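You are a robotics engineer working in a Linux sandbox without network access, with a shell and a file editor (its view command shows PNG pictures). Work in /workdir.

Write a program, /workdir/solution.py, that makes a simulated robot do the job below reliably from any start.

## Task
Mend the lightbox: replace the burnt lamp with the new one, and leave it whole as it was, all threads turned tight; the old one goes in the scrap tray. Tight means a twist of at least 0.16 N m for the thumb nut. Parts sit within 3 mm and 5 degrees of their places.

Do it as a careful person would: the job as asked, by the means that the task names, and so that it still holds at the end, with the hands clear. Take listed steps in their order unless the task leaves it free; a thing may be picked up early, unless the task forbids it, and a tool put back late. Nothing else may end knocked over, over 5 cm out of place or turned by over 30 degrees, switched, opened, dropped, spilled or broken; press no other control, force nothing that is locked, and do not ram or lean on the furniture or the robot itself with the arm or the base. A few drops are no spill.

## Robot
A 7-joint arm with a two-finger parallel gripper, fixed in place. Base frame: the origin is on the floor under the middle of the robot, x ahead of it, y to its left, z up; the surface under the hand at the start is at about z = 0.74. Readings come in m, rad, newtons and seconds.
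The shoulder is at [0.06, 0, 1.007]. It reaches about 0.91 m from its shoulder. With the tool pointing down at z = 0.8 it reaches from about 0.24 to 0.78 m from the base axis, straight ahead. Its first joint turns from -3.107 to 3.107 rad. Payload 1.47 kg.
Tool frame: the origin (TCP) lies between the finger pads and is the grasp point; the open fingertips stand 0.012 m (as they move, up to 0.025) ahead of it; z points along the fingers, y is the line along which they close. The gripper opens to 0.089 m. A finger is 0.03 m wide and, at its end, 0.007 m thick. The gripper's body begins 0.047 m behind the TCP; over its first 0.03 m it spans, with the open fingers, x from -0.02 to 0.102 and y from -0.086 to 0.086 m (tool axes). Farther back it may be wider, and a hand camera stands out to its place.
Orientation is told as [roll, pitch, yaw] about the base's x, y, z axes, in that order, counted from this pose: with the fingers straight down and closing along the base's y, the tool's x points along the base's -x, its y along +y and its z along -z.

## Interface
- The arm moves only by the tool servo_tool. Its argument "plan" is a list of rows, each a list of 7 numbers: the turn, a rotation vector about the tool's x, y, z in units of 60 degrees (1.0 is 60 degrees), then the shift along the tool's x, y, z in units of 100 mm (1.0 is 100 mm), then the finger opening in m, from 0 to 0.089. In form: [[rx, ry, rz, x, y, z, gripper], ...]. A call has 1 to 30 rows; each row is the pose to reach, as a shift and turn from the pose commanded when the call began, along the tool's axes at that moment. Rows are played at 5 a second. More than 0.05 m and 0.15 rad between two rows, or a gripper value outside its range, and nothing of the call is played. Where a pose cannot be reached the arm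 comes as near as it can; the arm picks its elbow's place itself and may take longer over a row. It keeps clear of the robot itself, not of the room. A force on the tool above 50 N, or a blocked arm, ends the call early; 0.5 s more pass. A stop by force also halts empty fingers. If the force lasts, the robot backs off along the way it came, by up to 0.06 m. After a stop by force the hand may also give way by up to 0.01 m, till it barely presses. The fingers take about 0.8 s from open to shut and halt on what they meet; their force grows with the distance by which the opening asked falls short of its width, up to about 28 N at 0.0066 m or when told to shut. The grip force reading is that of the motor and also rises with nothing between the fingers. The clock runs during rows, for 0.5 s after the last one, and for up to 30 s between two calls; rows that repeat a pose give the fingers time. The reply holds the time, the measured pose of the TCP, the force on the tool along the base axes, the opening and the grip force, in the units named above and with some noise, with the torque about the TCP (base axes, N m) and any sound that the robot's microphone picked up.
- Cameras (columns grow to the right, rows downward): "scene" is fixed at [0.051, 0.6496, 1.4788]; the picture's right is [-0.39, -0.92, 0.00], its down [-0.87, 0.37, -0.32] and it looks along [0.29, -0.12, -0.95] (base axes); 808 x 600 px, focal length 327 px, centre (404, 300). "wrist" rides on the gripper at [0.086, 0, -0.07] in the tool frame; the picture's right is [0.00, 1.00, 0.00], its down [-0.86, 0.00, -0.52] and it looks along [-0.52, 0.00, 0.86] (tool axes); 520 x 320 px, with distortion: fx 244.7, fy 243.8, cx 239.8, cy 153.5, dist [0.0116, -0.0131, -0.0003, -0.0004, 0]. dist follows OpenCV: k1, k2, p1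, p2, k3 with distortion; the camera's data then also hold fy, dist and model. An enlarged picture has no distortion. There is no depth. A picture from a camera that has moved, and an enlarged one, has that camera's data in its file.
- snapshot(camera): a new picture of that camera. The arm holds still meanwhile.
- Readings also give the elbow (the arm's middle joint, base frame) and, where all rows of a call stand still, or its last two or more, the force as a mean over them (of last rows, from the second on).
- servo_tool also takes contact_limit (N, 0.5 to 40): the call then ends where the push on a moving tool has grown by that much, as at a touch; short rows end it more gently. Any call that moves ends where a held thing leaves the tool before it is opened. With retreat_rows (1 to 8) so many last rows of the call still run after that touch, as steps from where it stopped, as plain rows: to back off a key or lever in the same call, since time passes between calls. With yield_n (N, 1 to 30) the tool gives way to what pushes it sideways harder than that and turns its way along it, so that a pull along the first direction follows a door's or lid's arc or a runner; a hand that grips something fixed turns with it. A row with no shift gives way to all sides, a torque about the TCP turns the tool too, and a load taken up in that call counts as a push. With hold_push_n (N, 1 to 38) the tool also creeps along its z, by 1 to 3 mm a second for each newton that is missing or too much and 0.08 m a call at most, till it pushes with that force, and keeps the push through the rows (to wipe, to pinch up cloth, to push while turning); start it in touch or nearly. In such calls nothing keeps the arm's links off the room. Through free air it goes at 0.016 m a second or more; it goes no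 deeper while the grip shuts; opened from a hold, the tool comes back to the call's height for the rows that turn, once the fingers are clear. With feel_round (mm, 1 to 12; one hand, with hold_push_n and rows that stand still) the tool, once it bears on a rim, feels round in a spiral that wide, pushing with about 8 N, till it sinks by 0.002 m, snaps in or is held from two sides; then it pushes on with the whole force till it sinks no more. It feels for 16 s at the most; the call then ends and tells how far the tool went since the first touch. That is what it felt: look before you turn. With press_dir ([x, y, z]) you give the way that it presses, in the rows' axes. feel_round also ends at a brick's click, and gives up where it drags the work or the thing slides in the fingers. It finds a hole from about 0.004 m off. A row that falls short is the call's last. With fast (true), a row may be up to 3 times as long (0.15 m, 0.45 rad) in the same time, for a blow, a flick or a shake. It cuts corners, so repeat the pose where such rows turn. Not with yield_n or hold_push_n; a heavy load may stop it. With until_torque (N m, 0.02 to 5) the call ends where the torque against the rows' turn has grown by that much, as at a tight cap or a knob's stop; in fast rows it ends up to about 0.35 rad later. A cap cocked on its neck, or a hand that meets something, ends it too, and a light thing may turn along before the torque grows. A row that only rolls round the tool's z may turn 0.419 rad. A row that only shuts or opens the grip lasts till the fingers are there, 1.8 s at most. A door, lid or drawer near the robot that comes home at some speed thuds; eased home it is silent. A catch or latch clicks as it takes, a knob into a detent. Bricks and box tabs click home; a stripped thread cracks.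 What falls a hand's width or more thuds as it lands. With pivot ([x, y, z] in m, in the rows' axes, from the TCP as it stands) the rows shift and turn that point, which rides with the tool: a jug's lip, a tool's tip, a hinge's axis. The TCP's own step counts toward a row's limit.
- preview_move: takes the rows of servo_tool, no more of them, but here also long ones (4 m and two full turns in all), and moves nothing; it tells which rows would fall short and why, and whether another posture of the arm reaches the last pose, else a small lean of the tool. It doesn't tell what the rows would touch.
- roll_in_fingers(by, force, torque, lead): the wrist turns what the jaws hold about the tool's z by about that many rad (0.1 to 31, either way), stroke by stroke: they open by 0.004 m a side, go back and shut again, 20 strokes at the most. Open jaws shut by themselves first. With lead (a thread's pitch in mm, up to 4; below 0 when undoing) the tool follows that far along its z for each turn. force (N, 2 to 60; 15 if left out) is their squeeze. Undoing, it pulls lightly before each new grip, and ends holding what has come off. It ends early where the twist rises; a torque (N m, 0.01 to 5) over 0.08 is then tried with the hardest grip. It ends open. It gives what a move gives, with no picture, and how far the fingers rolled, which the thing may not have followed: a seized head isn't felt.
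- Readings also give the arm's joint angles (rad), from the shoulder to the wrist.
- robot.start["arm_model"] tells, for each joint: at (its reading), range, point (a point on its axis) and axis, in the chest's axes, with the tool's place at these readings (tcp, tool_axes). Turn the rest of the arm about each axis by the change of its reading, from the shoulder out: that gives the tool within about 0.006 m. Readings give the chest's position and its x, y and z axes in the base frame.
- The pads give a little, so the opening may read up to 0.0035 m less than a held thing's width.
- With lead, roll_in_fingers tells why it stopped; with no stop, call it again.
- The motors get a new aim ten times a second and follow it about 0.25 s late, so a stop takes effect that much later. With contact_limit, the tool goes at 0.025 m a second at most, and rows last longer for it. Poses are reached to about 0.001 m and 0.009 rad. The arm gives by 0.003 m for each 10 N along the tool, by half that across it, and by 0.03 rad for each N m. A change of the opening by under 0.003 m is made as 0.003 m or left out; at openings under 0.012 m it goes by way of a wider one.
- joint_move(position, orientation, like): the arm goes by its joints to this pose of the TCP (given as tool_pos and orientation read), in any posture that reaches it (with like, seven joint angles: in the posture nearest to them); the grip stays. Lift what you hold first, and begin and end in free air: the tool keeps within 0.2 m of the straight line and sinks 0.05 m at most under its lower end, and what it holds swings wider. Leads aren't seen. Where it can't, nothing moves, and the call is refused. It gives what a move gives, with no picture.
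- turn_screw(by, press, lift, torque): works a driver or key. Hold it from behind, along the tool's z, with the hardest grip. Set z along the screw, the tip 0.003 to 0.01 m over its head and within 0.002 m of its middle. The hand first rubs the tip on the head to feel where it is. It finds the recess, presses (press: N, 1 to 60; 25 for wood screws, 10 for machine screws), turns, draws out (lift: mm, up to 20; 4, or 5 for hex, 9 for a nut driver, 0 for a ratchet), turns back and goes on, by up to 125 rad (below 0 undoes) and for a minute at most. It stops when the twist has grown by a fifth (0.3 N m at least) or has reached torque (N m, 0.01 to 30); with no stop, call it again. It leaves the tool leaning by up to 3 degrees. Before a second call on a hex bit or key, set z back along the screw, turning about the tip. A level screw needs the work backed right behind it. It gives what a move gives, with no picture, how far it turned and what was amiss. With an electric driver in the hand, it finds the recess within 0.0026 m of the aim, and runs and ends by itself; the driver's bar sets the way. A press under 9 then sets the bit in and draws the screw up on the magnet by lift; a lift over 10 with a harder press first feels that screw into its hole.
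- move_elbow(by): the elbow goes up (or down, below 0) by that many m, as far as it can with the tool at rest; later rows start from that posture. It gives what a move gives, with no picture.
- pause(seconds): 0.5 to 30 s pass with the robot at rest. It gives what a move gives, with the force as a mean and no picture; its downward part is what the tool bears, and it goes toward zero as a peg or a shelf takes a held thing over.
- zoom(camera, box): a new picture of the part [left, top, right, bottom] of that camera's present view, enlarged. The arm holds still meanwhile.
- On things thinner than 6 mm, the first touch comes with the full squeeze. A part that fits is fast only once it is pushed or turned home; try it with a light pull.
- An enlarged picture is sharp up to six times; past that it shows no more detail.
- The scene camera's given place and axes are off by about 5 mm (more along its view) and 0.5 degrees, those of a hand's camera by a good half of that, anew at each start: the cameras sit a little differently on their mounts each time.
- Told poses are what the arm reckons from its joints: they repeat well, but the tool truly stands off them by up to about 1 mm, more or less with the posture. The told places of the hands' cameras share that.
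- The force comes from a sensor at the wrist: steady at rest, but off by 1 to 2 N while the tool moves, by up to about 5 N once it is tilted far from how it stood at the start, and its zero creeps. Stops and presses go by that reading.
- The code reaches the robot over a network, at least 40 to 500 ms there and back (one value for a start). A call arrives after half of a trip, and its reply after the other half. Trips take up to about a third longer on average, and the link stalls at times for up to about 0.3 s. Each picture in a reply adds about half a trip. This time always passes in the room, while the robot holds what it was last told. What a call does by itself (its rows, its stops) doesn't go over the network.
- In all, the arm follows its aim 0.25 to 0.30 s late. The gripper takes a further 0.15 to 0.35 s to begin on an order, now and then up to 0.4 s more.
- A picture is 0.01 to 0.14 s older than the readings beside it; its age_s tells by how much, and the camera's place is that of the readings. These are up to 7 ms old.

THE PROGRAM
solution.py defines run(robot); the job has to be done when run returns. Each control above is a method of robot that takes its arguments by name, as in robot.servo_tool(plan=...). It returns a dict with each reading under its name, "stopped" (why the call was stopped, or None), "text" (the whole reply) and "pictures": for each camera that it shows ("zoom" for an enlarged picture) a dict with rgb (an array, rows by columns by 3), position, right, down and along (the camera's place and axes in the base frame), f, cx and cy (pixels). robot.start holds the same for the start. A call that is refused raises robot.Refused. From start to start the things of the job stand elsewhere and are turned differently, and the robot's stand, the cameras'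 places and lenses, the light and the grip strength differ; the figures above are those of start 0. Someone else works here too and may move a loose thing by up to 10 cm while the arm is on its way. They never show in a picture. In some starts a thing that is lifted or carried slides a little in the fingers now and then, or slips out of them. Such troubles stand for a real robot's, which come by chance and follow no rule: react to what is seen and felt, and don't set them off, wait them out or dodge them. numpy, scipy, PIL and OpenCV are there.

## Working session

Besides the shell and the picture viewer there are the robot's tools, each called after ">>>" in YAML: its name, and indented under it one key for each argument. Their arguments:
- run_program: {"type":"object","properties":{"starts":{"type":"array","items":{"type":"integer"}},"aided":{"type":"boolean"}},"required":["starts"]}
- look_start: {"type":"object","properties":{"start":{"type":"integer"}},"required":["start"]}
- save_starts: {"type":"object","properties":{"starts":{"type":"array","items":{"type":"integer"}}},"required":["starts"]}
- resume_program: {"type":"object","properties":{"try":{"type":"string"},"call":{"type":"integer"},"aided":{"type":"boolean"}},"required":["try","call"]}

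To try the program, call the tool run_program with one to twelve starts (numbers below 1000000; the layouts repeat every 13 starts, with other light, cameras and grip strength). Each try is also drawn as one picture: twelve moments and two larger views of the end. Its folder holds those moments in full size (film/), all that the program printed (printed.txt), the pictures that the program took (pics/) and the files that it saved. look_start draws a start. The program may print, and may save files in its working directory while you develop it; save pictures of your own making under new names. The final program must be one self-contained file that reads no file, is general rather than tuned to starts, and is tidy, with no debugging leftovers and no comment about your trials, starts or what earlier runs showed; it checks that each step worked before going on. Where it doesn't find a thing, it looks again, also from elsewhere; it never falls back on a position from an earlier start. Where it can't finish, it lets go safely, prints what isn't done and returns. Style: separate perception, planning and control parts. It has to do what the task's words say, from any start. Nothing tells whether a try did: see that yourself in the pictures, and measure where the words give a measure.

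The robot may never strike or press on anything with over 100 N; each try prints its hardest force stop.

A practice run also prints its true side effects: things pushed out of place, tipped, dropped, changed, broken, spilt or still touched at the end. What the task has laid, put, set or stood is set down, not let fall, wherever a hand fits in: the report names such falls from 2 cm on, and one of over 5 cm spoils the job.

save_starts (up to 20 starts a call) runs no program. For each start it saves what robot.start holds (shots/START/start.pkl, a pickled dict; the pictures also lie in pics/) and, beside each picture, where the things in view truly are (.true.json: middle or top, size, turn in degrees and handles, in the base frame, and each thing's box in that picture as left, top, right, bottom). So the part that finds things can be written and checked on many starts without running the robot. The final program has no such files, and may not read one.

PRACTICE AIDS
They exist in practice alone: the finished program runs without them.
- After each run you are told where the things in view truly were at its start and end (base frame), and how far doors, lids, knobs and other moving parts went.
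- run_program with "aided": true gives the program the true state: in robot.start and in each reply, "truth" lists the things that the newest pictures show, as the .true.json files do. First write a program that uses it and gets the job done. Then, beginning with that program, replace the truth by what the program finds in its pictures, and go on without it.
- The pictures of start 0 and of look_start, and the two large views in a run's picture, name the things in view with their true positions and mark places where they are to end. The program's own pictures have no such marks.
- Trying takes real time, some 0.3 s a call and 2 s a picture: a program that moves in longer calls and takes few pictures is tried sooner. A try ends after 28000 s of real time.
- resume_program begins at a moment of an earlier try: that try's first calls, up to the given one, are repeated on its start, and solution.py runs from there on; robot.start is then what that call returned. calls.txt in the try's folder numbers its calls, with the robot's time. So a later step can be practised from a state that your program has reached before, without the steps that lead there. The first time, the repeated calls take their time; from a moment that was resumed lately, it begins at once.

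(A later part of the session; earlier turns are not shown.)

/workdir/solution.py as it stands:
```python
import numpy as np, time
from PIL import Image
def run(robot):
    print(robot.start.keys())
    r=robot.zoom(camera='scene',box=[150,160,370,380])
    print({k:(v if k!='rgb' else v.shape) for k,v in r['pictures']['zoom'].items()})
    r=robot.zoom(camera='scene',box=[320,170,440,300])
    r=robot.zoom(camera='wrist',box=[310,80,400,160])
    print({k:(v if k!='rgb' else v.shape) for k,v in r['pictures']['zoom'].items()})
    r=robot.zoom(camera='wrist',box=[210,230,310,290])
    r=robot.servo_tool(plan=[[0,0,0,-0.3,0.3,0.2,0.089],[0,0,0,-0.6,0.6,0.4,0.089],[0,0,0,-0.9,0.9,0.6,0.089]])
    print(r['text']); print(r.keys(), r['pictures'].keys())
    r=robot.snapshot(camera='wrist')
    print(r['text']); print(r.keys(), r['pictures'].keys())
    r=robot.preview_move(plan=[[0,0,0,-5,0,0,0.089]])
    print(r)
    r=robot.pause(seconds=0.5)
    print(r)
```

>>> run_program:
  starts: [0]
  aided: true

```text
start 0: the program ran to its end; ended at 3 s after 8 calls; force stops 0; side effects: none; picture: runs/002_start0/film.png
truly, at the start (base frame, m): lightbox housing middle [0.442, 0.549, 0.768], turned -14.0 degrees; new lamp middle [0.673, 0.468, 0.75], turned -91.0 degrees; sign face middle [0.442, 0.549, 0.765], turned -14.0 degrees; face frame middle [0.442, 0.549, 0.779], turned -14.0 degrees; thumb nut middle [0.339, 0.575, 0.791], turned -14.0 degrees; thumb nut middle [0.545, 0.524, 0.791], turned -14.0 degrees; scrap tray top [0.225, 0.518, 0.744], turned 0.0 degrees; scrap tray middle [0.225, 0.518, 0.752], turned 0.0 degrees; brown mailer right inner wall middle [0.044, 0.462, 0.741], turned to 0.0 degrees (shut 90.0, open 0.0); brown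 mailer right wall top middle [0.01, 0.462, 0.741], turned to 0.0 degrees (shut 90.0, open 0.0); brown mailer right outer wall middle [-0.025, 0.463, 0.741], turned to 0.0 degrees (shut 90.0, open 0.0); leaflet middle [0.39, 0.801, 0.873], turned 11.0 degrees; brown mailer right front ear middle [-0.033, 0.371, 0.741], turned to -0.0 degrees (shut 90.0, open 0.0); brown mailer right back ear middle [-0.032, 0.554, 0.741], turned to 0.0 degrees (shut 90.0, open 0.0)
truly, at the end (base frame, m): lightbox housing middle [0.442, 0.549, 0.768], turned -14.0 degrees; new lamp middle [0.673, 0.468, 0.75], turned -91.0 degrees; sign face middle [0.442, 0.549, 0.765], turned -14.0 degrees; face frame middle [0.442, 0.549, 0.779], turned -14.0 degrees; thumb nut middle [0.339, 0.575, 0.791], turned -14.0 degrees; thumb nut middle [0.545, 0.524, 0.791], turned -14.0 degrees; scrap tray top [0.225, 0.518, 0.744], turned 0.0 degrees; scrap tray middle [0.225, 0.518, 0.752], turned 0.0 degrees; leaflet middle [0.39, 0.801, 0.873], turned 11.0 degrees; brown mailer right inner wall middle [0.044, 0.462, 0.741], turned to 0.0 degrees (shut 90.0, open 0.0); brown mailer right wall top middle [0.01, 0.462, 0.741], turned to 0.0 degrees (shut 90.0, open 0.0)
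truly, parts that move: brown mailer right inner wall turns from 90 (shut) to 0 (open) degrees: 0 at the start, 0 to 0 on the way, 0 at the end; brown mailer right wall top turns from 90 (shut) to 0 (open) degrees: 0 at the start, 0 to 0 on the way, 0 at the end; brown mailer right outer wall turns from 90 (shut) to 0 (open) degrees: 0 at the start, 0 to 0 on the way, 0 at the end; brown mailer right front ear turns from 90 (shut) to 0 (open) degrees: -0 at the start, -0 to -0 on the way, -0 at the end; brown mailer right back ear turns from 90 (shut) to 0 (open) degrees: 0 at the start, 0 to 0 on the way, 0 at the end
'text': 't: 3.0\ntool_pos: [0.3823, 0.5172, 0.9364]\norientation: [0.0, 0.0, 0.0]\nft_force: [0.1, 0.2, 0.0]\nmean force: [0.15, 0.07, 0.05]\nmoment: [-0.02, 0.02, -0.01]\nfinger_gap: 0.0887\nfinger_force: 0.0\njoint angles: [1.019, 0.501, -0.007, 1.452, 0.003, 1.189, -2.129]\nelbow: [0.1581, 0.1591, 1.239]\nchest position: [-0.0002, -0.0, 1.007]\nchest axes: [[1.0, 0.0, 0.0], [0.0, 1.0, 0.0], [0.0, 0.0, 1.0]]', 't': 3.0, 'tool_pos': [0.3823, 0.5172, 0.9364], 'orientation': [0.0, 0.0, 0.0], 'ft_force': [0.1, 0.2, 0.0], 'mean force': [0.15, 0.07, 0.05], 'moment': [-0.02, 0.02, -0.01], 'finger_gap': 0.0887, 'finger_force': 0.0, 'joint angles': [1.019, 0.501, -0.007, 1.452, 0.003, 1.189, -2.129], 'elbow': [0.1581, 0.1591, 1.239], 'chest position': [-0.0002, -0.0, 1.007], 'chest axes': [[1.0, 0.0, 0.0], [0.0, 1.0, 0.0], [0.0, 0.0, 1.0]], 'truth': [{'name': 'lightbox housing', 'centre': [0.442, 0.549, 0.768], 'size': [0.284, 0.064, 0.056], 'yaw': -14.0, 'tilt': 0, 'foot_top_z': [0.74, 0.796]}, {'name': 'new lamp', 'centre': [0.673, 0.468, 0.75], 'size': [0.15, 0.018, 0.02], 'yaw': -91.0, 'tilt': 0, 'foot_top_z': [0.74, 0.76]}, {'name': 'sign face', 'centre': [0.442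, 0.549, 0.765], 'size': [0.24, 0.052, 0.018], 'yaw': -14.0, 'tilt': 0, 'foot_top_z': [0.756, 0.774]}, {'name': 'face frame', 'centre': [0.442, 0.549, 0.779], 'size': [0.244, 0.056, 0.01], 'yaw': -14.0, 'tilt': 0, 'foot_top_z': [0.774, 0.784]}, {'name': 'thumb nut', 'centre': [0.339, 0.575, 0.791], 'size': [0.026, 0.026, 0.014], 'yaw': -14.0, 'tilt': 0, 'foot_top_z': [0.784, 0.798]}, {'name': 'thumb nut', 'centre': [0.545, 0.524, 0.791], 'size': [0.026, 0.026, 0.014], 'yaw': -14.0, 'tilt': 0, 'foot_top_z': [0.784, 0.798]}, {'name': 'scrap tray', 'top': [0.225, 0.518, 0.744], 'size': [0.082, 0.192], 'yaw': 0.0}, {'name': 'scrap tray', 'centre': [0.225, 0.518, 0.752], 'size': [0.09, 0.2, 0.025], 'yaw': 0.0, 'tilt': 0, 'foot_top_z': [0.74, 0.765]}, {'name': 'leaflet', 'centre': [0.39, 0.801, 0.873], 'size': [0.42, 0.193, 0.265], 'yaw': 11.0, 'tilt': 0, 'foot_top_z': [0.74, 1.005]}, {'name': 'brown mailer right inner wall', 'centre': [0.044, 0.462, 0.741], 'handles': [[0.067, 0.462, 0.741]], 'moves': 'turns', 'axis': [0.0, -1.0, 0.0], 'pivot': [0.013, 0.462, 0.741], 'now': 0.0, 'shut_open': [90.0, 0.0]}, {'name': 'brown mailer right wall top', 'centre': [0.01, 0.462, 0.741], 'moves': 'turns', 'axis': [0.0, -1.0, 0.0], 'pivot': [0.006, 0.462, 0.741], 'now': 0.0, 'shut_open': [90.0, 0.0]}], 'pictures': {}}
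```

```bash
cd /workdir; ls -R runs | head -50; cut -c1-600 runs/002_start0/printed.txt; cat runs/002_start0/calls.txt | cut -c1-300
```

```text
runs:
002_start0

runs/002_start0:
calls.txt
film
film.png
pics
printed.txt
solution.py

runs/002_start0/film:
00_0s.png
01_0s.png
02_0s.png
03_0s.png
04_0s.png
05_0s.png
06_3s.png
07_3s.png
08_3s.png
09_3s.png
10_3s.png
11_3s.png

runs/002_start0/pics:
000_scene.json
000_scene.png
000_wrist.json
000_wrist.png
001_zoom.json
001_zoom.png
002_zoom.json
002_zoom.png
003_zoom.json
003_zoom.png
004_zoom.json
004_zoom.png
006_wrist.json
006_wrist.png
dict_keys(['stopped', 'text', 't', 'tool_pos', 'orientation', 'ft_force', 'moment', 'finger_gap', 'finger_force', 'joint angles', 'elbow', 'chest position', 'chest axes', 'truth', 'pictures', 'arm_model'])
{'position': array([0.051 , 0.6496, 1.4788]), 'right': array([-0.3907, -0.9205,  0.    ]), 'down': array([-0.8731,  0.3706, -0.3166]), 'along': array([ 0.2915, -0.1237, -0.9485]), 'f': 892.0, 'cx': 796.7, 'cy': 381.8, 'age_s': 0.024, 'rgb': (600, 808, 3)}
{'position': array([0.2056, 0.4281, 1.0664]), 'right': array([-1.e-03,  1.e+00,  7.e-04]), 'down': array([8.56e-01, 5.00e-04, 5.17e-01]), 'along': array([ 0.517 ,  0.0011, -0.856 ]), 'f': 979.7, 'cx': -200.6, 'cy': 294.6, 'age_s': 0.039, 'rgb': (321, 520, 3)}
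t: 1.7
tool_pos: [0.3826, 0.5175, 0.9367]
orientation: [-0.002, 0.002, 0.0]
ft_force: [0.0, 0.4, 0.4]
moment: [-0.04, -0.03, 0.0]
finger_gap: 0.0887
finger_force: 0.0
joint angles: [1.018, 0.504, -0.007, 1.445, 0.005, 1.196, -2.131]
elbow: [0.1589, 0.1591, 1.2379]
joints allow a turn about the tool's z of: [5.585, -1.047]
chest position: [-0.0002, -0.0, 1.007]
chest axes: [[1.0, 0.0, 0.0], [0.0, 1.0, 0.0], [0.0, 0.0, 1.0]]
dict_keys(['stopped', 'text', 't', 'tool_pos', 'orientation', 'ft_force', 'moment', 'finger_gap', 'finger_force', 'joint angles', 'elbow', "joints allow a turn about the tool's z of", 'chest position', 'chest axes', 'truth', 'pictures']) dict_keys([])
taken
dict_keys(['stopped', 'text', 'taken', 'truth', 'pictures']) dict_keys(['wrist'])
{'stopped': None, 'text': 'would fall short: row 1 (row 1: the arm is stretched; short by 0.349 m and 0.0 rad; no clear posture reaches the last pose from here)', 'would fall short': 'row 1 (row 1: the arm is stretched; short by 0.349 m and 0.0 rad; no clear posture reaches the last pose from here)', 'truth': [{'name': 'lightbox housing', 'centre': [0.442, 0.549, 0.768], 'size': [0.284, 0.064, 0.056], 'yaw': -14.0, 'tilt': 0, 'foot_top_z': [0.74, 0.796]}, {'name': 'new lamp', 'centre': [0.673, 0.468, 0.75], 'size': [0.15, 0.018, 0.02], 'yaw': -91.0, 'tilt': 0, 'foot_top_z': [0.74, 0.76]}, {'na
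{'stopped': None, 'text': 't: 3.0\ntool_pos: [0.3823, 0.5172, 0.9364]\norientation: [0.0, 0.0, 0.0]\nft_force: [0.1, 0.2, 0.0]\nmean force: [0.15, 0.07, 0.05]\nmoment: [-0.02, 0.02, -0.01]\nfinger_gap: 0.0887\nfinger_force: 0.0\njoint angles: [1.019, 0.501, -0.007, 1.452, 0.003, 1.189, -2.129]\nelbow: [0.1581, 0.1591, 1.239]\nchest position: [-0.0002, -0.0, 1.007]\nchest axes: [[1.0, 0.0, 0.0], [0.0, 1.0, 0.0], [0.0, 0.0, 1.0]]', 't': 3.0, 'tool_pos': [0.3823, 0.5172, 0.9364], 'orientation': [0.0, 0.0, 0.0], 'ft_force': [0.1, 0.2, 0.0], 'mean force': [0.15, 0.07, 0.05], 'moment': [-0.02, 0.02,
1 0.1 s zoom
2 0.2 s zoom
3 0.3 s zoom
4 0.4 s zoom
5 1.7 s servo_tool
6 1.8 s snapshot
7 1.9 s preview_move
8 3.0 s pause
```

View /workdir/runs/002_start0/pics/001_zoom.png

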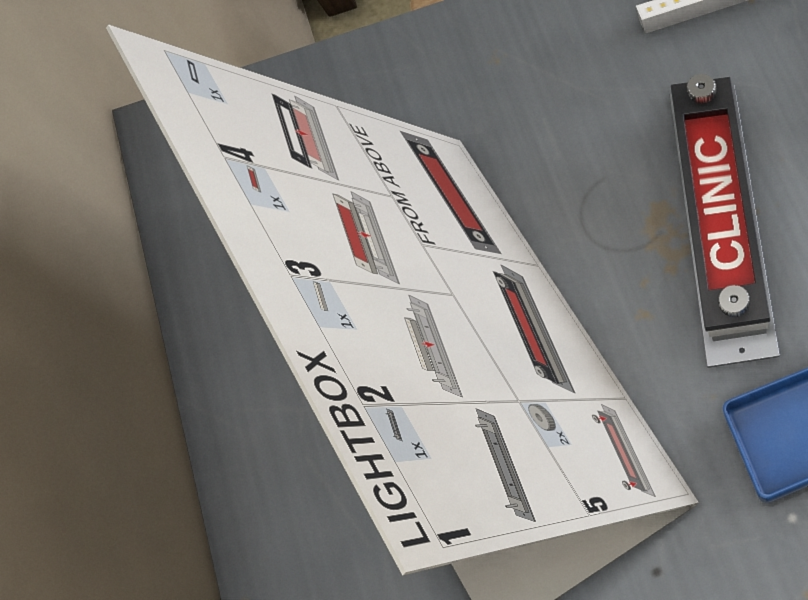

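View /workdir/runs/002_start0/pics/003_zoom.png

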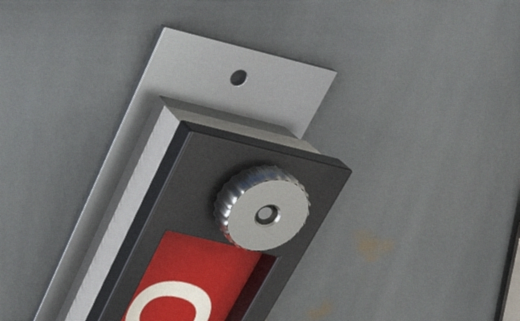

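View /workdir/runs/002_start0/film.png

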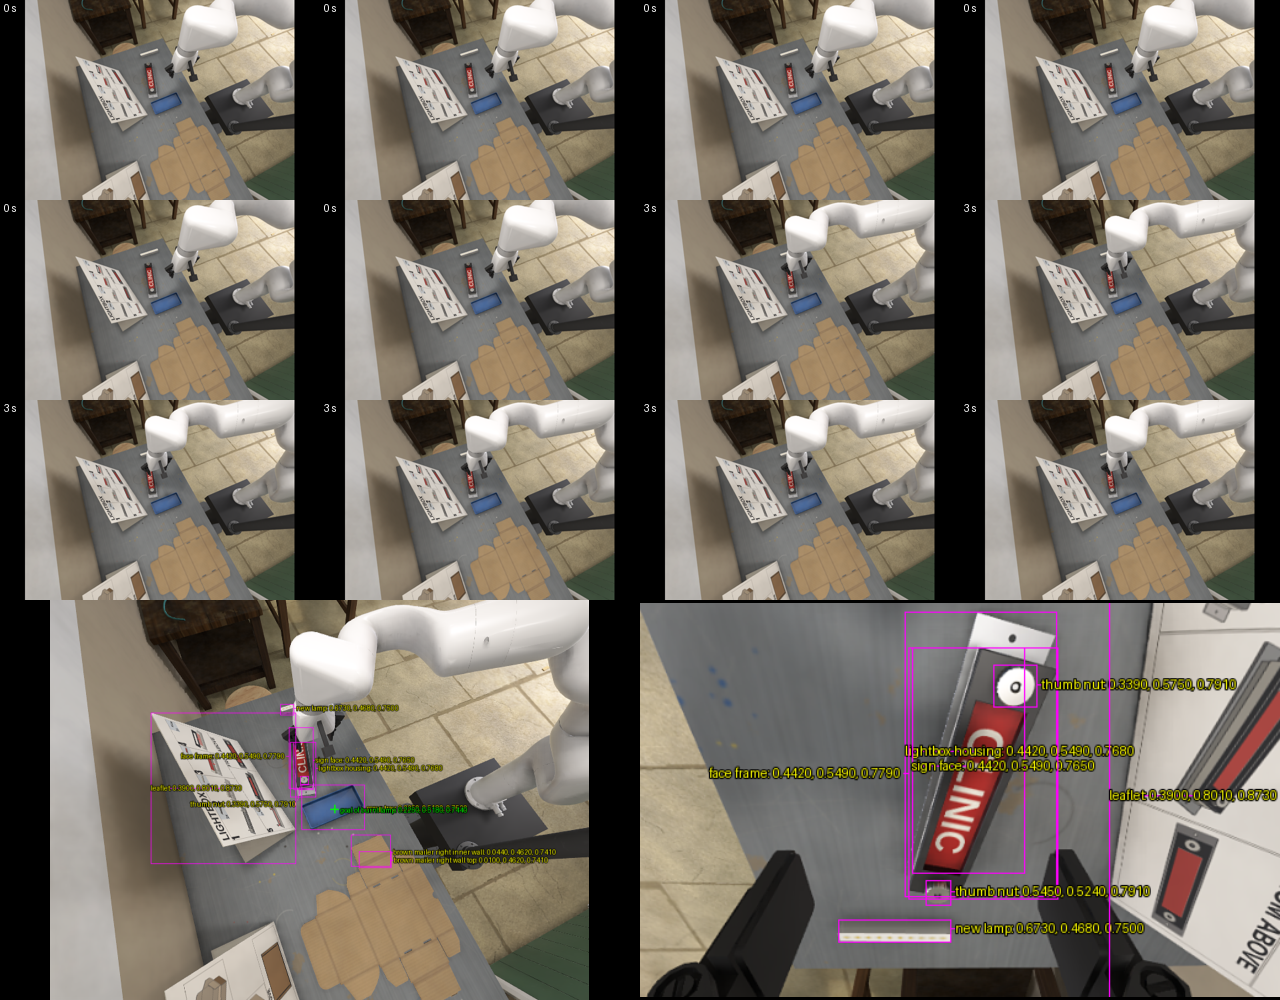

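```bash
mkdir -p /workdir/dev; cd /workdir/dev; cat > lib0.py <<'E'
import numpy as np, time, pickle, cv2
from scipy.spatial.transform import Rotation as Rot
R0=np.diag([-1.,1.,-1.])
def rot(v): return Rot.from_rotvec(np.asarray(v,float)).as_matrix()
def rotvec(R): return Rot.from_matrix(R).as_rotvec()
def rz(a): return rot([0,0,a])
def down(yaw): return rz(yaw)@R0
def to_R(o): return Rot.from_euler('xyz',o).as_matrix()@R0
def to_o(R): return Rot.from_matrix(R@R0).as_euler('xyz')
np.set_printoptions(precision=4,suppress=True,linewidth=160)
class Arm:
    def __init__(s,robot):
        s.r=robot; s.last=robot.start; s.sync(); s.gap=0.089 if s.last['finger_force']<1 and s.last['finger_gap']>0.085 else (0.0 if s.last['finger_force']>3 else s.last['finger_gap'])
        s.truth=robot.start.get('truth')
    @property
    def p(s): return np.array(s.last['tool_pos'])
    @property
    def R(s): return to_R(s.last['orientation'])
    def sync(s): s.cp=s.p; s.cR=s.R
    def show(s,tag=''):
        l=s.last
        extra=[x for x in l['text'].split('\n') if x.split(':')[0] not in ('t','tool_pos','orientation','ft_force','moment','finger_gap','finger_force','joint angles','elbow','chest position','chest axes',"joints allow a turn about the tool's z of")]
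        print(tag,'t',l['t'],'p',l['tool_pos'],'o',l['orientation'],'F',l['ft_force'],'M',l['moment'],'gap',l['finger_gap'],'gf',l['finger_force'],'q',l['joint angles'],'|',l['stopped'],'|',extra)
    def take(s,r):
        s.last=r
        if 'truth' in r: s.truth=r['truth']
    def rows(s,poses,**kw):
        for i in range(0,len(poses),30):
            ch=poses[i:i+30]
            plan=[list(map(float,[*(rotvec(s.cR.T@R)/(np.pi/3)),*(s.cR.T@(p-s.cp)/0.1),g])) for p,R,g in ch]
            s.take(s.r.servo_tool(plan=plan,**kw))
            s.gap=ch[-1][2]
            if s.last['stopped']:
                s.sync(); return False
            s.cp,s.cR=np.array(ch[-1][0]),ch[-1][1]
        return True
    def line(s,p0,R0_,p,R,g,step=0.03,turn=0.12):
        w=rotvec(R0_.T@R)
        n=max(1,int(np.ceil(max(np.linalg.norm(p-p0)/step,np.linalg.norm(w)/turn))))
        return [(p0+(p-p0)*k/n,R0_@rot(w*k/n),g) for k in range(1,n+1)]
    def go(s,p=None,R=None,g=None,step=0.03,turn=0.12,hold=0,**kw):
        p=s.cp if p is None else np.array(p,float); R=s.cR if R is None else R; g=s.gap if g is None else g
        ps=s.line(s.cp,s.cR,p,R,g,step,turn)
        return s.rows(ps+[ps[-1]]*hold,**kw)
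    def by(s,d,**kw): return s.go(s.cp+np.array(d),**kw)
    def grip(s,g,n=2): return s.rows([(s.cp,s.cR,g)]*n)
    def pause(s,t=0.5): s.take(s.r.pause(seconds=t)); return np.array(s.last['mean force'])
    def roll(s,**kw):
        s.take(s.r.roll_in_fingers(**kw)); s.sync()
    def snap(s,cam='wrist'):
        r=s.r.snapshot(camera=cam)
        if 'truth' in r: s.truth=r['truth']
        return r['pictures'][cam]
    def zoom(s,box,cam='wrist'):
        r=s.r.zoom(camera=cam,box=[int(b) for b in box])
        if 'truth' in r: s.truth=r['truth']
        return r['pictures']['zoom']
    def find(s,name): return [t for t in s.truth if t['name']==name and 'centre' in t]
    def tell(s):
        for t in s.truth:
            if 'centre' in t and 'mailer' not in t['name']: print('   T',t['name'],t['centre'],t['size'],t['yaw'],t['tilt'],t['foot_top_z'])
E
cat > mk.sh <<'E'
#!/bin/bash
cat "$@" > /workdir/solution.py
E
chmod +x mk.sh
cat > e1.py <<'E'
def run(robot):
    a=Arm(robot)
    yaw=np.radians(101)
    R=rz(yaw)@rot([0,-0.45,0])@R0
    a.go([0.40,0.55,0.98],R); a.show()
    a.snap()
    for b in ([40,100,240,260],[240,100,440,260],[40,0,240,140],[240,0,440,140]):
        a.zoom(b)
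    # side views of the box
    yaw=np.radians(76)
    R=rz(yaw)@rot([0,-0.6,0])@R0
    a.go([0.42,0.46,0.84],R); a.show()
    a.snap()
    a.zoom([40,60,260,200]); a.zoom([240,60,460,200])
E
./mk.sh lib0.py e1.py
```

```text
(no output)
```

>>> run_program:
  starts: [0]
  aided: true

```text
start 0: the program ran to its end; ended at 7 s after 10 calls; force stops 0; side effects: none; picture: runs/003_start0/film.png
truly, at the start (base frame, m): lightbox housing middle [0.442, 0.549, 0.768], turned -14.0 degrees; new lamp middle [0.673, 0.468, 0.75], turned -91.0 degrees; sign face middle [0.442, 0.549, 0.765], turned -14.0 degrees; face frame middle [0.442, 0.549, 0.779], turned -14.0 degrees; thumb nut middle [0.339, 0.575, 0.791], turned -14.0 degrees; thumb nut middle [0.545, 0.524, 0.791], turned -14.0 degrees; scrap tray top [0.225, 0.518, 0.744], turned 0.0 degrees; scrap tray middle [0.225, 0.518, 0.752], turned 0.0 degrees; brown mailer right inner wall middle [0.044, 0.462, 0.741], turned to 0.0 degrees (shut 90.0, open 0.0); brown mailer right wall top middle [0.01, 0.462, 0.741], turned to 0.0 degrees (shut 90.0, open 0.0); brown mailer right outer wall middle [-0.025, 0.463, 0.741], turned to 0.0 degrees (shut 90.0, open 0.0); leaflet middle [0.39, 0.801, 0.873], turned 11.0 degrees; brown mailer right front ear middle [-0.033, 0.371, 0.741], turned to -0.0 degrees (shut 90.0, open 0.0); brown mailer right back ear middle [-0.032, 0.554, 0.741], turned to 0.0 degrees (shut 90.0, open 0.0)
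truly, at the end (base frame, m): lightbox housing middle [0.442, 0.549, 0.768], turned -14.0 degrees; new lamp middle [0.673, 0.468, 0.75], turned -91.0 degrees; sign face middle [0.442, 0.549, 0.765], turned -14.0 degrees; face frame middle [0.442, 0.549, 0.779], turned -14.0 degrees; thumb nut middle [0.339, 0.575, 0.791], turned -14.0 degrees; thumb nut middle [0.545, 0.524, 0.791], turned -14.0 degrees; scrap tray top [0.225, 0.518, 0.744], turned 0.0 degrees; scrap tray middle [0.225, 0.518, 0.752], turned 0.0 degrees; leaflet middle [0.39, 0.801, 0.873], turned 11.0 degrees; brown mailer right inner wall middle [0.044, 0.462, 0.741], turned to 0.0 degrees (shut 90.0, open 0.0); brown mailer right wall top middle [0.01, 0.462, 0.741], turned to 0.0 degrees (shut 90.0, open 0.0); brown mailer right outer wall middle [-0.025, 0.463, 0.741], turned to 0.0 degrees (shut 90.0, open 0.0); brown mailer right front ear middle [-0.033, 0.371, 0.741], turned to -0.0 degrees (shut 90.0, open 0.0); brown mailer right back ear middle [-0.032, 0.554, 0.741], turned to 0.0 degrees (shut 90.0, open 0.0)
truly, parts that move: brown mailer right inner wall turns from 90 (shut) to 0 (open) degrees: 0 at the start, 0 to 0 on the way, 0 at the end; brown mailer right wall top turns from 90 (shut) to 0 (open) degrees: 0 at the start, 0 to 0 on the way, 0 at the end; brown mailer right outer wall turns from 90 (shut) to 0 (open) degrees: 0 at the start, 0 to 0 on the way, 0 at the end; brown mailer right front ear turns from 90 (shut) to 0 (open) degrees: -0 at the start, -0 to -0 on the way, -0 at the end; brown mailer right back ear turns from 90 (shut) to 0 (open) degrees: 0 at the start, 0 to 0 on the way, 0 at the end
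 t 4.0 p [0.3899, 0.5361, 0.9809] o [0.04, -0.422, 1.562] F [0.4, 1.2, -0.7] M [-0.12, 0.06, 0.02] gap 0.0887 gf 0.1 q [0.056, 1.658, 2.091, 1.635, -1.63, 1.672, -3.06] | None | ['out of reach, approached as far as the arm can: row 15 (row 15: joint 7 at its end (1 is at the shoulder); short by 0.007 m and 0.07 rad)']
 t 6.4 p [0.3865, 0.4405, 0.8449] o [0.024, -0.557, 1.135] F [1.9, 1.5, -1.4] M [-0.1, 0.2, 0.09] gap 0.0887 gf 0.1 q [-0.501, 1.693, 1.655, 2.258, -1.918, 1.244, -2.505] | None | []
```

```bash
cd /workdir; cat > dev/mont.py <<'E'
import sys
from PIL import Image
def mont(files,out,cols=2,rot=0,scale=1):
    ims=[Image.open(f).convert('RGB').rotate(rot,expand=True) for f in files]
    if scale!=1: ims=[i.resize((int(i.width*scale),int(i.height*scale)),Image.LANCZOS) for i in ims]
    w=max(i.width for i in ims);h=max(i.height for i in ims)
    W=Image.new('RGB',(w*cols,h*((len(ims)+cols-1)//cols)))
    for k,i in enumerate(ims): W.paste(i,((k%cols)*w,(k//cols)*h))
    W.save(out)
if __name__=='__main__':
    mont(sys.argv[4:],'/tmp/m.png',int(sys.argv[1]),int(sys.argv[2]),float(sys.argv[3]))
E
ls runs/003_start0/pics; python3 dev/mont.py 3 180 1 runs/003_start0/pics/00[1-9]*.png runs/003_start0/pics/01*.png
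```

```text
000_scene.json
000_scene.png
000_wrist.json
000_wrist.png
002_wrist.json
002_wrist.png
003_zoom.json
003_zoom.png
004_zoom.json
004_zoom.png
005_zoom.json
005_zoom.png
006_zoom.json
006_zoom.png
009_wrist.json
009_wrist.png
010_zoom.json
010_zoom.png
011_zoom.json
011_zoom.png
```

View /tmp/m.png

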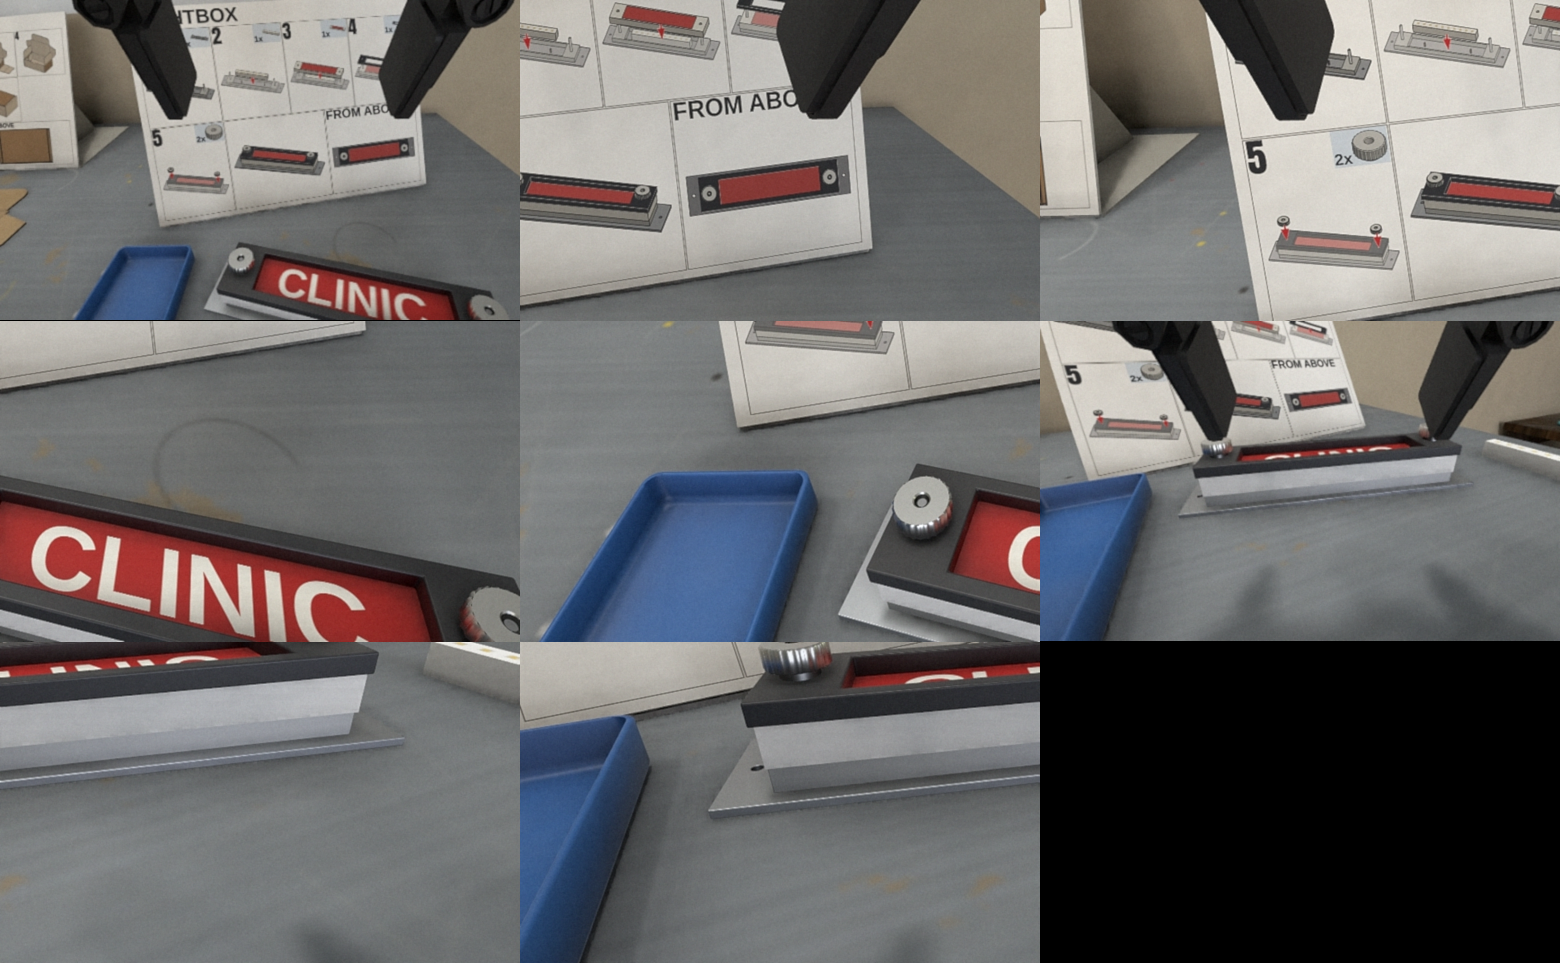

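```bash
cd /workdir/dev; cat >> lib0.py <<'E'
AX=None
class Kin:
    def __init__(s,start):
        m=start['arm_model']; s.at=np.array(m['at']); s.P=np.array(m['point'])+start['chest position']; s.A=np.array(m['axis']); s.A/=np.linalg.norm(s.A,axis=1)[:,None]
        s.tcp=np.array(m['tcp'])+start['chest position']; s.T=np.array(m['tool_axes']).T; s.lim=np.array(m['range'])
    def fk(s,q):
        R=np.eye(3);t=np.zeros(3);Ps=[];As=[]
        for i in range(7):
            Ps.append(R@s.P[i]+t);As.append(R@s.A[i])
            Q=rot(s.A[i]*(q[i]-s.at[i])); t=t+R@(s.P[i]-Q@s.P[i]); R=R@Q
        return R@s.tcp+t,R@s.T,np.array(Ps),np.array(As)
    def ik(s,p,R,q7=0):
        az=np.arctan2(p[1],p[0]-0.06)
        q=np.array([az,0.5,0,1.5,0,1.2,q7]); free=[0,1,3,4,5,6]
        for it in range(100):
            pp,RR,Ps,As=s.fk(q)
            e=np.r_[p-pp,0.3*rotvec(R@RR.T)]
            if np.linalg.norm(e)<1e-5: break
            J=np.r_[np.cross(As,pp-Ps).T,0.3*As.T][:,free]
            d=np.linalg.solve(J.T@J+1e-4*np.eye(6),J.T@e); q[free]+=d*min(1,0.3/np.abs(d).max())
        q[6]=(q[6]+np.pi)%(2*np.pi)-np.pi
        return q,np.linalg.norm(e)
def jgo(a,k,p,R):
    q,e=k.ik(np.array(p,float),R); print('ik',q,e)
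    a.take(a.r.joint_move(position=list(map(float,p)),orientation=list(map(float,to_o(R))),like=list(map(float,np.clip(q,k.lim[:,0],k.lim[:,1]))))); a.sync()
def proj(pic,X):
    d=np.asarray(X,float)-pic['position']
    z=d@pic['along']
    return np.stack([pic['cx']+pic['f']*(d@pic['right'])/z,pic['cy']+pic.get('fy',pic['f'])*(d@pic['down'])/z],-1)
E
cat > e1.py <<'E'
def run(robot):
    a=Arm(robot); k=Kin(robot.start)
    yaw=np.radians(101)
    R=rz(yaw)@rot([0,-0.75,0])@R0
    jgo(a,k,[0.40,0.62,1.0],R); a.show()
    pic=a.snap()
    for b in ([40,100,160,180],[140,100,260,180],[230,100,350,180],[330,100,450,180]):
        a.zoom(b)
    n=np.array(a.find('thumb nut')[0]['centre']) if a.find('thumb nut') else np.array([0.339, 0.575, 0.791])
    n=np.array([0.339, 0.575, 0.791])
    R=down(np.radians(180-14))
    jgo(a,k,n+[0,0,0.15],R); a.show()
    a.go(n+[0,0,0.15],R,g=0.04); a.show()
    a.snap()
    a.go(n+[0,0,0.04],R); a.show()
    a.snap()
    a.grip(0.0); a.show()
    a.snap()
    a.go(n+[0,0,0.01],contact_limit=3); a.show('touch')
    a.pause(); a.show()
    a.go(n+[0,0,0.04]); 
    a.grip(0.04)
    a.go(n+[0,0,0.015],hold=2); a.show()
    a.snap()
    a.grip(0.0); a.show('grip')
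    a.snap()
    a.roll(by=-6.28,force=20,lead=-1.0); a.show('roll'); a.tell()
    a.snap(); a.tell()
E
./mk.sh lib0.py e1.py
```

```text
(no output)
```

>>> run_program:
  starts: [0]
  aided: true

```text
start 0: the program ran to its end; ended at 46 s after 23 calls; force stops 0; side effects: none; picture: runs/004_start0/film.png
truly, at the start (base frame, m): lightbox housing middle [0.442, 0.549, 0.768], turned -14.0 degrees; new lamp middle [0.673, 0.468, 0.75], turned -91.0 degrees; sign face middle [0.442, 0.549, 0.765], turned -14.0 degrees; face frame middle [0.442, 0.549, 0.779], turned -14.0 degrees; thumb nut middle [0.339, 0.575, 0.791], turned -14.0 degrees; thumb nut middle [0.545, 0.524, 0.791], turned -14.0 degrees; scrap tray top [0.225, 0.518, 0.744], turned 0.0 degrees; scrap tray middle [0.225, 0.518, 0.752], turned 0.0 degrees; brown mailer right inner wall middle [0.044, 0.462, 0.741], turned to 0.0 degrees (shut 90.0, open 0.0); brown mailer right wall top middle [0.01, 0.462, 0.741], turned to 0.0 degrees (shut 90.0, open 0.0); brown mailer right outer wall middle [-0.025, 0.463, 0.741], turned to 0.0 degrees (shut 90.0, open 0.0); leaflet middle [0.39, 0.801, 0.873], turned 11.0 degrees; brown mailer right front ear middle [-0.033, 0.371, 0.741], turned to -0.0 degrees (shut 90.0, open 0.0); brown mailer right back ear middle [-0.032, 0.554, 0.741], turned to 0.0 degrees (shut 90.0, open 0.0)
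truly, at the end (base frame, m): lightbox housing middle [0.442, 0.549, 0.768], turned -14.0 degrees; new lamp middle [0.673, 0.468, 0.75], turned -91.0 degrees; sign face middle [0.442, 0.549, 0.765], turned -14.0 degrees; face frame middle [0.442, 0.549, 0.779], turned -14.0 degrees; thumb nut middle [0.339, 0.574, 0.792], turned -14.0 degrees; scrap tray top [0.225, 0.518, 0.744], turned 0.0 degrees; scrap tray middle [0.225, 0.518, 0.752], turned 0.0 degrees; leaflet middle [0.39, 0.801, 0.873], turned 11.0 degrees; brown mailer right inner wall middle [0.044, 0.462, 0.741], turned to 0.0 degrees (shut 90.0, open 0.0); brown mailer right wall top middle [0.01, 0.462, 0.741], turned to 0.0 degrees (shut 90.0, open 0.0); brown mailer right back ear middle [-0.032, 0.554, 0.741], turned to 0.0 degrees (shut 90.0, open 0.0); brown mailer right outer wall middle [-0.025, 0.463, 0.741], turned to 0.0 degrees (shut 90.0, open 0.0); brown mailer right lid wing middle [-0.044, 0.648, 0.741], turned to 0.0 degrees (shut 90.0, open 0.0); brown mailer right front ear middle [-0.033, 0.371, 0.741], turned to -0.0 degrees (shut 90.0, open 0.0)
truly, parts that move: brown mailer right inner wall turns from 90 (shut) to 0 (open) degrees: 0 at the start, 0 to 0 on the way, 0 at the end; brown mailer right wall top turns from 90 (shut) to 0 (open) degrees: 0 at the start, 0 to 0 on the way, 0 at the end; brown mailer right outer wall turns from 90 (shut) to 0 (open) degrees: 0 at the start, 0 to 0 on the way, 0 at the end; brown mailer right front ear turns from 90 (shut) to 0 (open) degrees: -0 at the start, -0 to -0 on the way, -0 at the end; brown mailer right back ear turns from 90 (shut) to 0 (open) degrees: 0 at the start, 0 to 0 on the way, 0 at the end; brown mailer right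 lid wing turns from 90 (shut) to 0 (open) degrees: 0 at the start, 0 to 0 on the way, 0 at the end
] | stopped in row 2: the force on the tool changed by as much as was asked; the commanded pose now lies on the row's line, as far along as the tool got | ["stopped in row 2: the force on the tool changed by as much as was asked; the commanded pose now lies on the row's line, as far along as the tool got"]
 t 15.0 p [0.339, 0.5759, 0.8224] o [0.0, -0.005, 2.889] F [0.0, 0.0, 0.3] M [-0.03, 0.01, 0.0] gap 0.0 gf 20.3 q [1.117, 0.73, 0.002, 1.417, 0.003, 0.995, 1.368] | None | ['mean force: [0.0, -0.01, 0.48]']
 t 18.9 p [0.3388, 0.5751, 0.8082] o [-0.001, -0.002, 2.889] F [-0.4, -0.5, 4.4] M [-0.13, -0.03, -0.01] gap 0.0399 gf 0.1 q [1.117, 0.747, 0.002, 1.429, 0.002, 0.963, 1.37] | None | ['mean force: [-0.09, -0.2, 3.4]']
grip t 20.6 p [0.3388, 0.5745, 0.8092] o [-0.003, 0.0, 2.889] F [-0.2, -1.0, 5.6] M [-0.07, 0.02, 0.01] gap 0.026 gf 27.6 q [1.119, 0.742, 0.002, 1.436, 0.0, 0.96, 1.372] | None | ['mean force: [-0.18, -0.68, 4.98]']
roll t 46.3 p [0.3394, 0.5742, 0.8105] o [-0.005, 0.003, -0.251] F [0.1, 0.2, 0.0] M [-0.04, 0.01, 0.0] gap 0.0388 gf 0.1 q [0.707, 0.838, 0.583, 1.407, -0.489, 1.049, -1.508] | None | ['mean force: [0.05, -0.05, -0.08]', 'fingers rolled: -6.283', 'strokes: 3']
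   T lightbox housing [0.442, 0.549, 0.768] [0.284, 0.064, 0.056] -14.0 0 [0.74, 0.796]
   T new lamp [0.673, 0.468, 0.75] [0.15, 0.018, 0.02] -91.0 0 [0.74, 0.76]
   T sign face [0.442, 0.549, 0.765] [0.24, 0.052, 0.018] -14.0 0 [0.756, 0.774]
   T face frame [0.442, 0.549, 0.779] [0.244, 0.056, 0.01] -14.0 0 [0.774, 0.784]
   T thumb nut [0.339, 0.574, 0.792] [0.026, 0.026, 0.014] -14.0 0 [0.785, 0.799]
   T thumb nut [0.545, 0.524, 0.791] [0.026, 0.026, 0.014] -14.0 0 [0.784, 0.798]
   T scrap tray [0.225, 0.518, 0.752] [0.09, 0.2, 0.025] 0.0 0 [0.74, 0.765]
   T leaflet [0.39, 0.801, 0.873] [0.42, 0.193, 0.265] 11.0 0 [0.74, 1.005]
   T lightbox housing [0.442, 0.549, 0.768] [0.284, 0.064, 0.056] -14.0 0 [0.74, 0.796]
   T new lamp [0.673, 0.468, 0.75] [0.15, 0.018, 0.02] -91.0 0 [0.74, 0.76]
   T sign face [0.442, 0.549, 0.765] [0.24, 0.052, 0.018] -14.0 0 [0.756, 0.774]
   T face frame [0.442, 0.549, 0.779] [0.244, 0.056, 0.01] -14.0 0 [0.774, 0.784]
   T thumb nut [0.339, 0.574, 0.792] [0.026, 0.026, 0.014] -14.0 0 [0.785, 0.799]
   T thumb nut [0.545, 0.524, 0.791] [0.026, 0.026, 0.014] -14.0 0 [0.784, 0.798]
   T scrap tray [0.225, 0.518, 0.752] [0.09, 0.2, 0.025] 0.0 0 [0.74, 0.765]
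   T leaflet [0.39, 0.801, 0.873] [0.42, 0.193, 0.265] 11.0 0 [0.74, 1.005]
```

```bash
cd /workdir; grep -v '   T' runs/004_start0/printed.txt | cut -c1-260; ls runs/004_start0/pics/*.png | wc -l; python3 dev/mont.py 3 180 1 $(ls runs/004_start0/pics/*.png | tail -n +3)
```

```text
ik [0.9548 0.4753 0.     1.5352 0.8182 0.7412 1.8211] 1.8109009359531416e-06
 t 5.2 p [0.4001, 0.6197, 1.0002] o [-0.001, -0.754, 1.766] F [1.7, 1.6, -1.4] M [-0.04, 0.21, 0.2] gap 0.0887 gf 0.1 q [0.949, 0.473, 0.007, 1.541, 0.824, 0.737, 1.813] | None | []
ik [1.1191 0.6204 0.     1.2501 0.0001 1.2711 1.3633] 4.834492929652971e-06
 t 7.5 p [0.3387, 0.5748, 0.9406] o [0.0, 0.004, 2.902] F [0.4, 0.1, -0.1] M [-0.04, 0.05, 0.0] gap 0.0887 gf 0.0 q [1.124, 0.618, -0.003, 1.255, -0.002, 1.267, 1.36] | None | []
 t 9.0 p [0.3394, 0.5757, 0.9418] o [-0.002, -0.005, 2.889] F [0.2, -0.1, 0.0] M [0.02, 0.02, 0.0] gap 0.0405 gf 0.0 q [1.119, 0.623, -0.003, 1.243, 0.007, 1.274, 1.367] | None | []
 t 10.7 p [0.3387, 0.5748, 0.8314] o [0.0, -0.005, 2.89] F [0.1, 0.2, 0.2] M [-0.03, 0.02, 0.0] gap 0.0405 gf 0.1 q [1.117, 0.714, 0.002, 1.417, 0.005, 1.012, 1.368] | None | []
 t 12.4 p [0.3387, 0.5748, 0.8314] o [-0.002, -0.005, 2.889] F [0.2, 0.1, 0.1] M [-0.02, 0.02, 0.0] gap 0.0 gf 20.3 q [1.117, 0.712, 0.002, 1.417, 0.005, 1.012, 1.368] | None | ['mean force: [0.15, -0.07, 0.12]']
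touch t 13.9 p [0.339, 0.5759, 0.8224] o [0.0, -0.005, 2.889] F [0.0, -0.2, 0.7] M [-0.02, 0.02, 0.0] gap 0.0 gf 20.0 q [1.117, 0.73, 0.002, 1.415, 0.003, 0.997, 1.368] | stopped in row 2: the force on the tool changed by as much as was asked; the commanded po
 t 15.0 p [0.339, 0.5759, 0.8224] o [0.0, -0.005, 2.889] F [0.0, 0.0, 0.3] M [-0.03, 0.01, 0.0] gap 0.0 gf 20.3 q [1.117, 0.73, 0.002, 1.417, 0.003, 0.995, 1.368] | None | ['mean force: [0.0, -0.01, 0.48]']
 t 18.9 p [0.3388, 0.5751, 0.8082] o [-0.001, -0.002, 2.889] F [-0.4, -0.5, 4.4] M [-0.13, -0.03, -0.01] gap 0.0399 gf 0.1 q [1.117, 0.747, 0.002, 1.429, 0.002, 0.963, 1.37] | None | ['mean force: [-0.09, -0.2, 3.4]']
grip t 20.6 p [0.3388, 0.5745, 0.8092] o [-0.003, 0.0, 2.889] F [-0.2, -1.0, 5.6] M [-0.07, 0.02, 0.01] gap 0.026 gf 27.6 q [1.119, 0.742, 0.002, 1.436, 0.0, 0.96, 1.372] | None | ['mean force: [-0.18, -0.68, 4.98]']
roll t 46.3 p [0.3394, 0.5742, 0.8105] o [-0.005, 0.003, -0.251] F [0.1, 0.2, 0.0] M [-0.04, 0.01, 0.0] gap 0.0388 gf 0.1 q [0.707, 0.838, 0.583, 1.407, -0.489, 1.049, -1.508] | None | ['mean force: [0.05, -0.05, -0.08]', 'fingers rolled: -6.283', 'strokes: 3'
13
```

View /tmp/m.png

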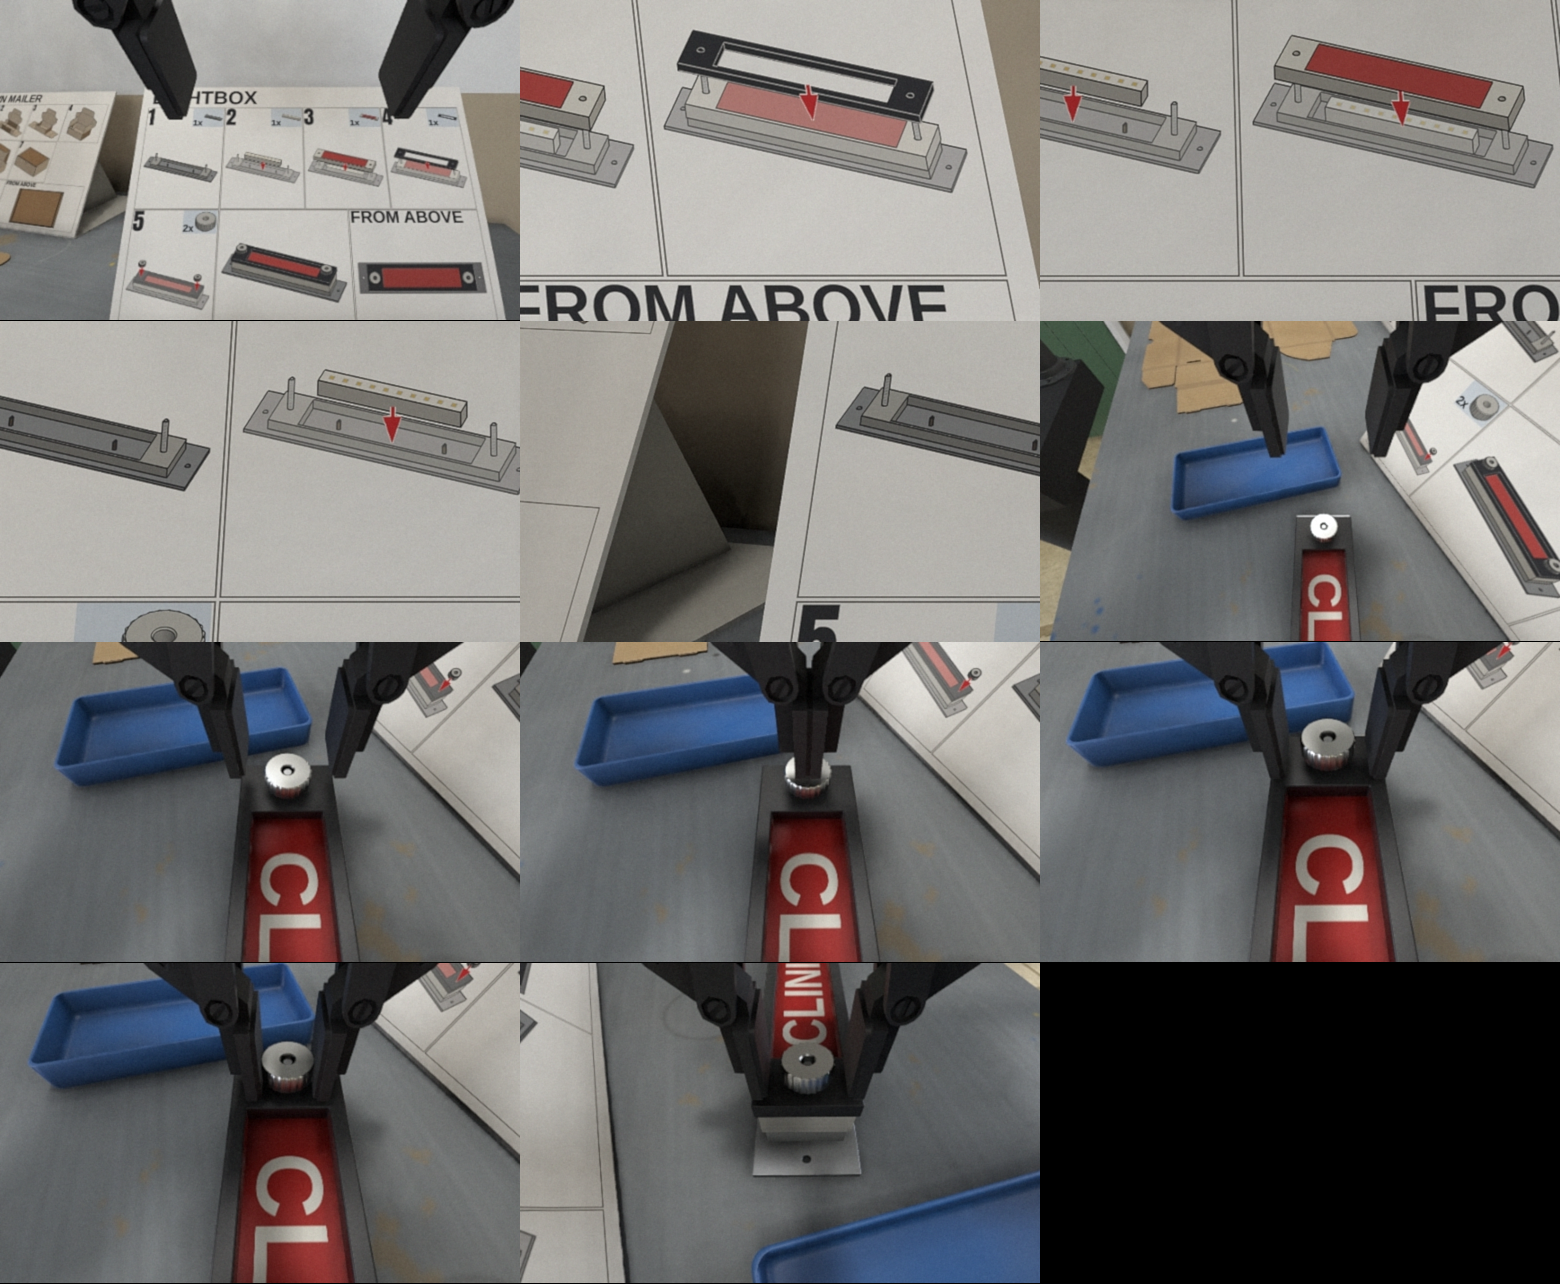

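```bash
cd /workdir/dev; cat > e1.py <<'E'
def run(robot):
    a=Arm(robot); k=Kin(robot.start)
    for i in range(4):
        a.roll(by=-6.28*3,force=20,lead=1.0*-1); a.show('roll'); 
        a.snap(); print([ (t['centre'],t['yaw']) for t in a.find('thumb nut')+a.find('lightbox housing')])
        if a.last['finger_force']>3: break
E
./mk.sh lib0.py e1.py; cat ../runs/004_start0/calls.txt | tail -4
```

```text
20 20.6 s servo_tool
21 20.7 s snapshot
22 46.3 s roll_in_fingers
23 46.4 s snapshot
```

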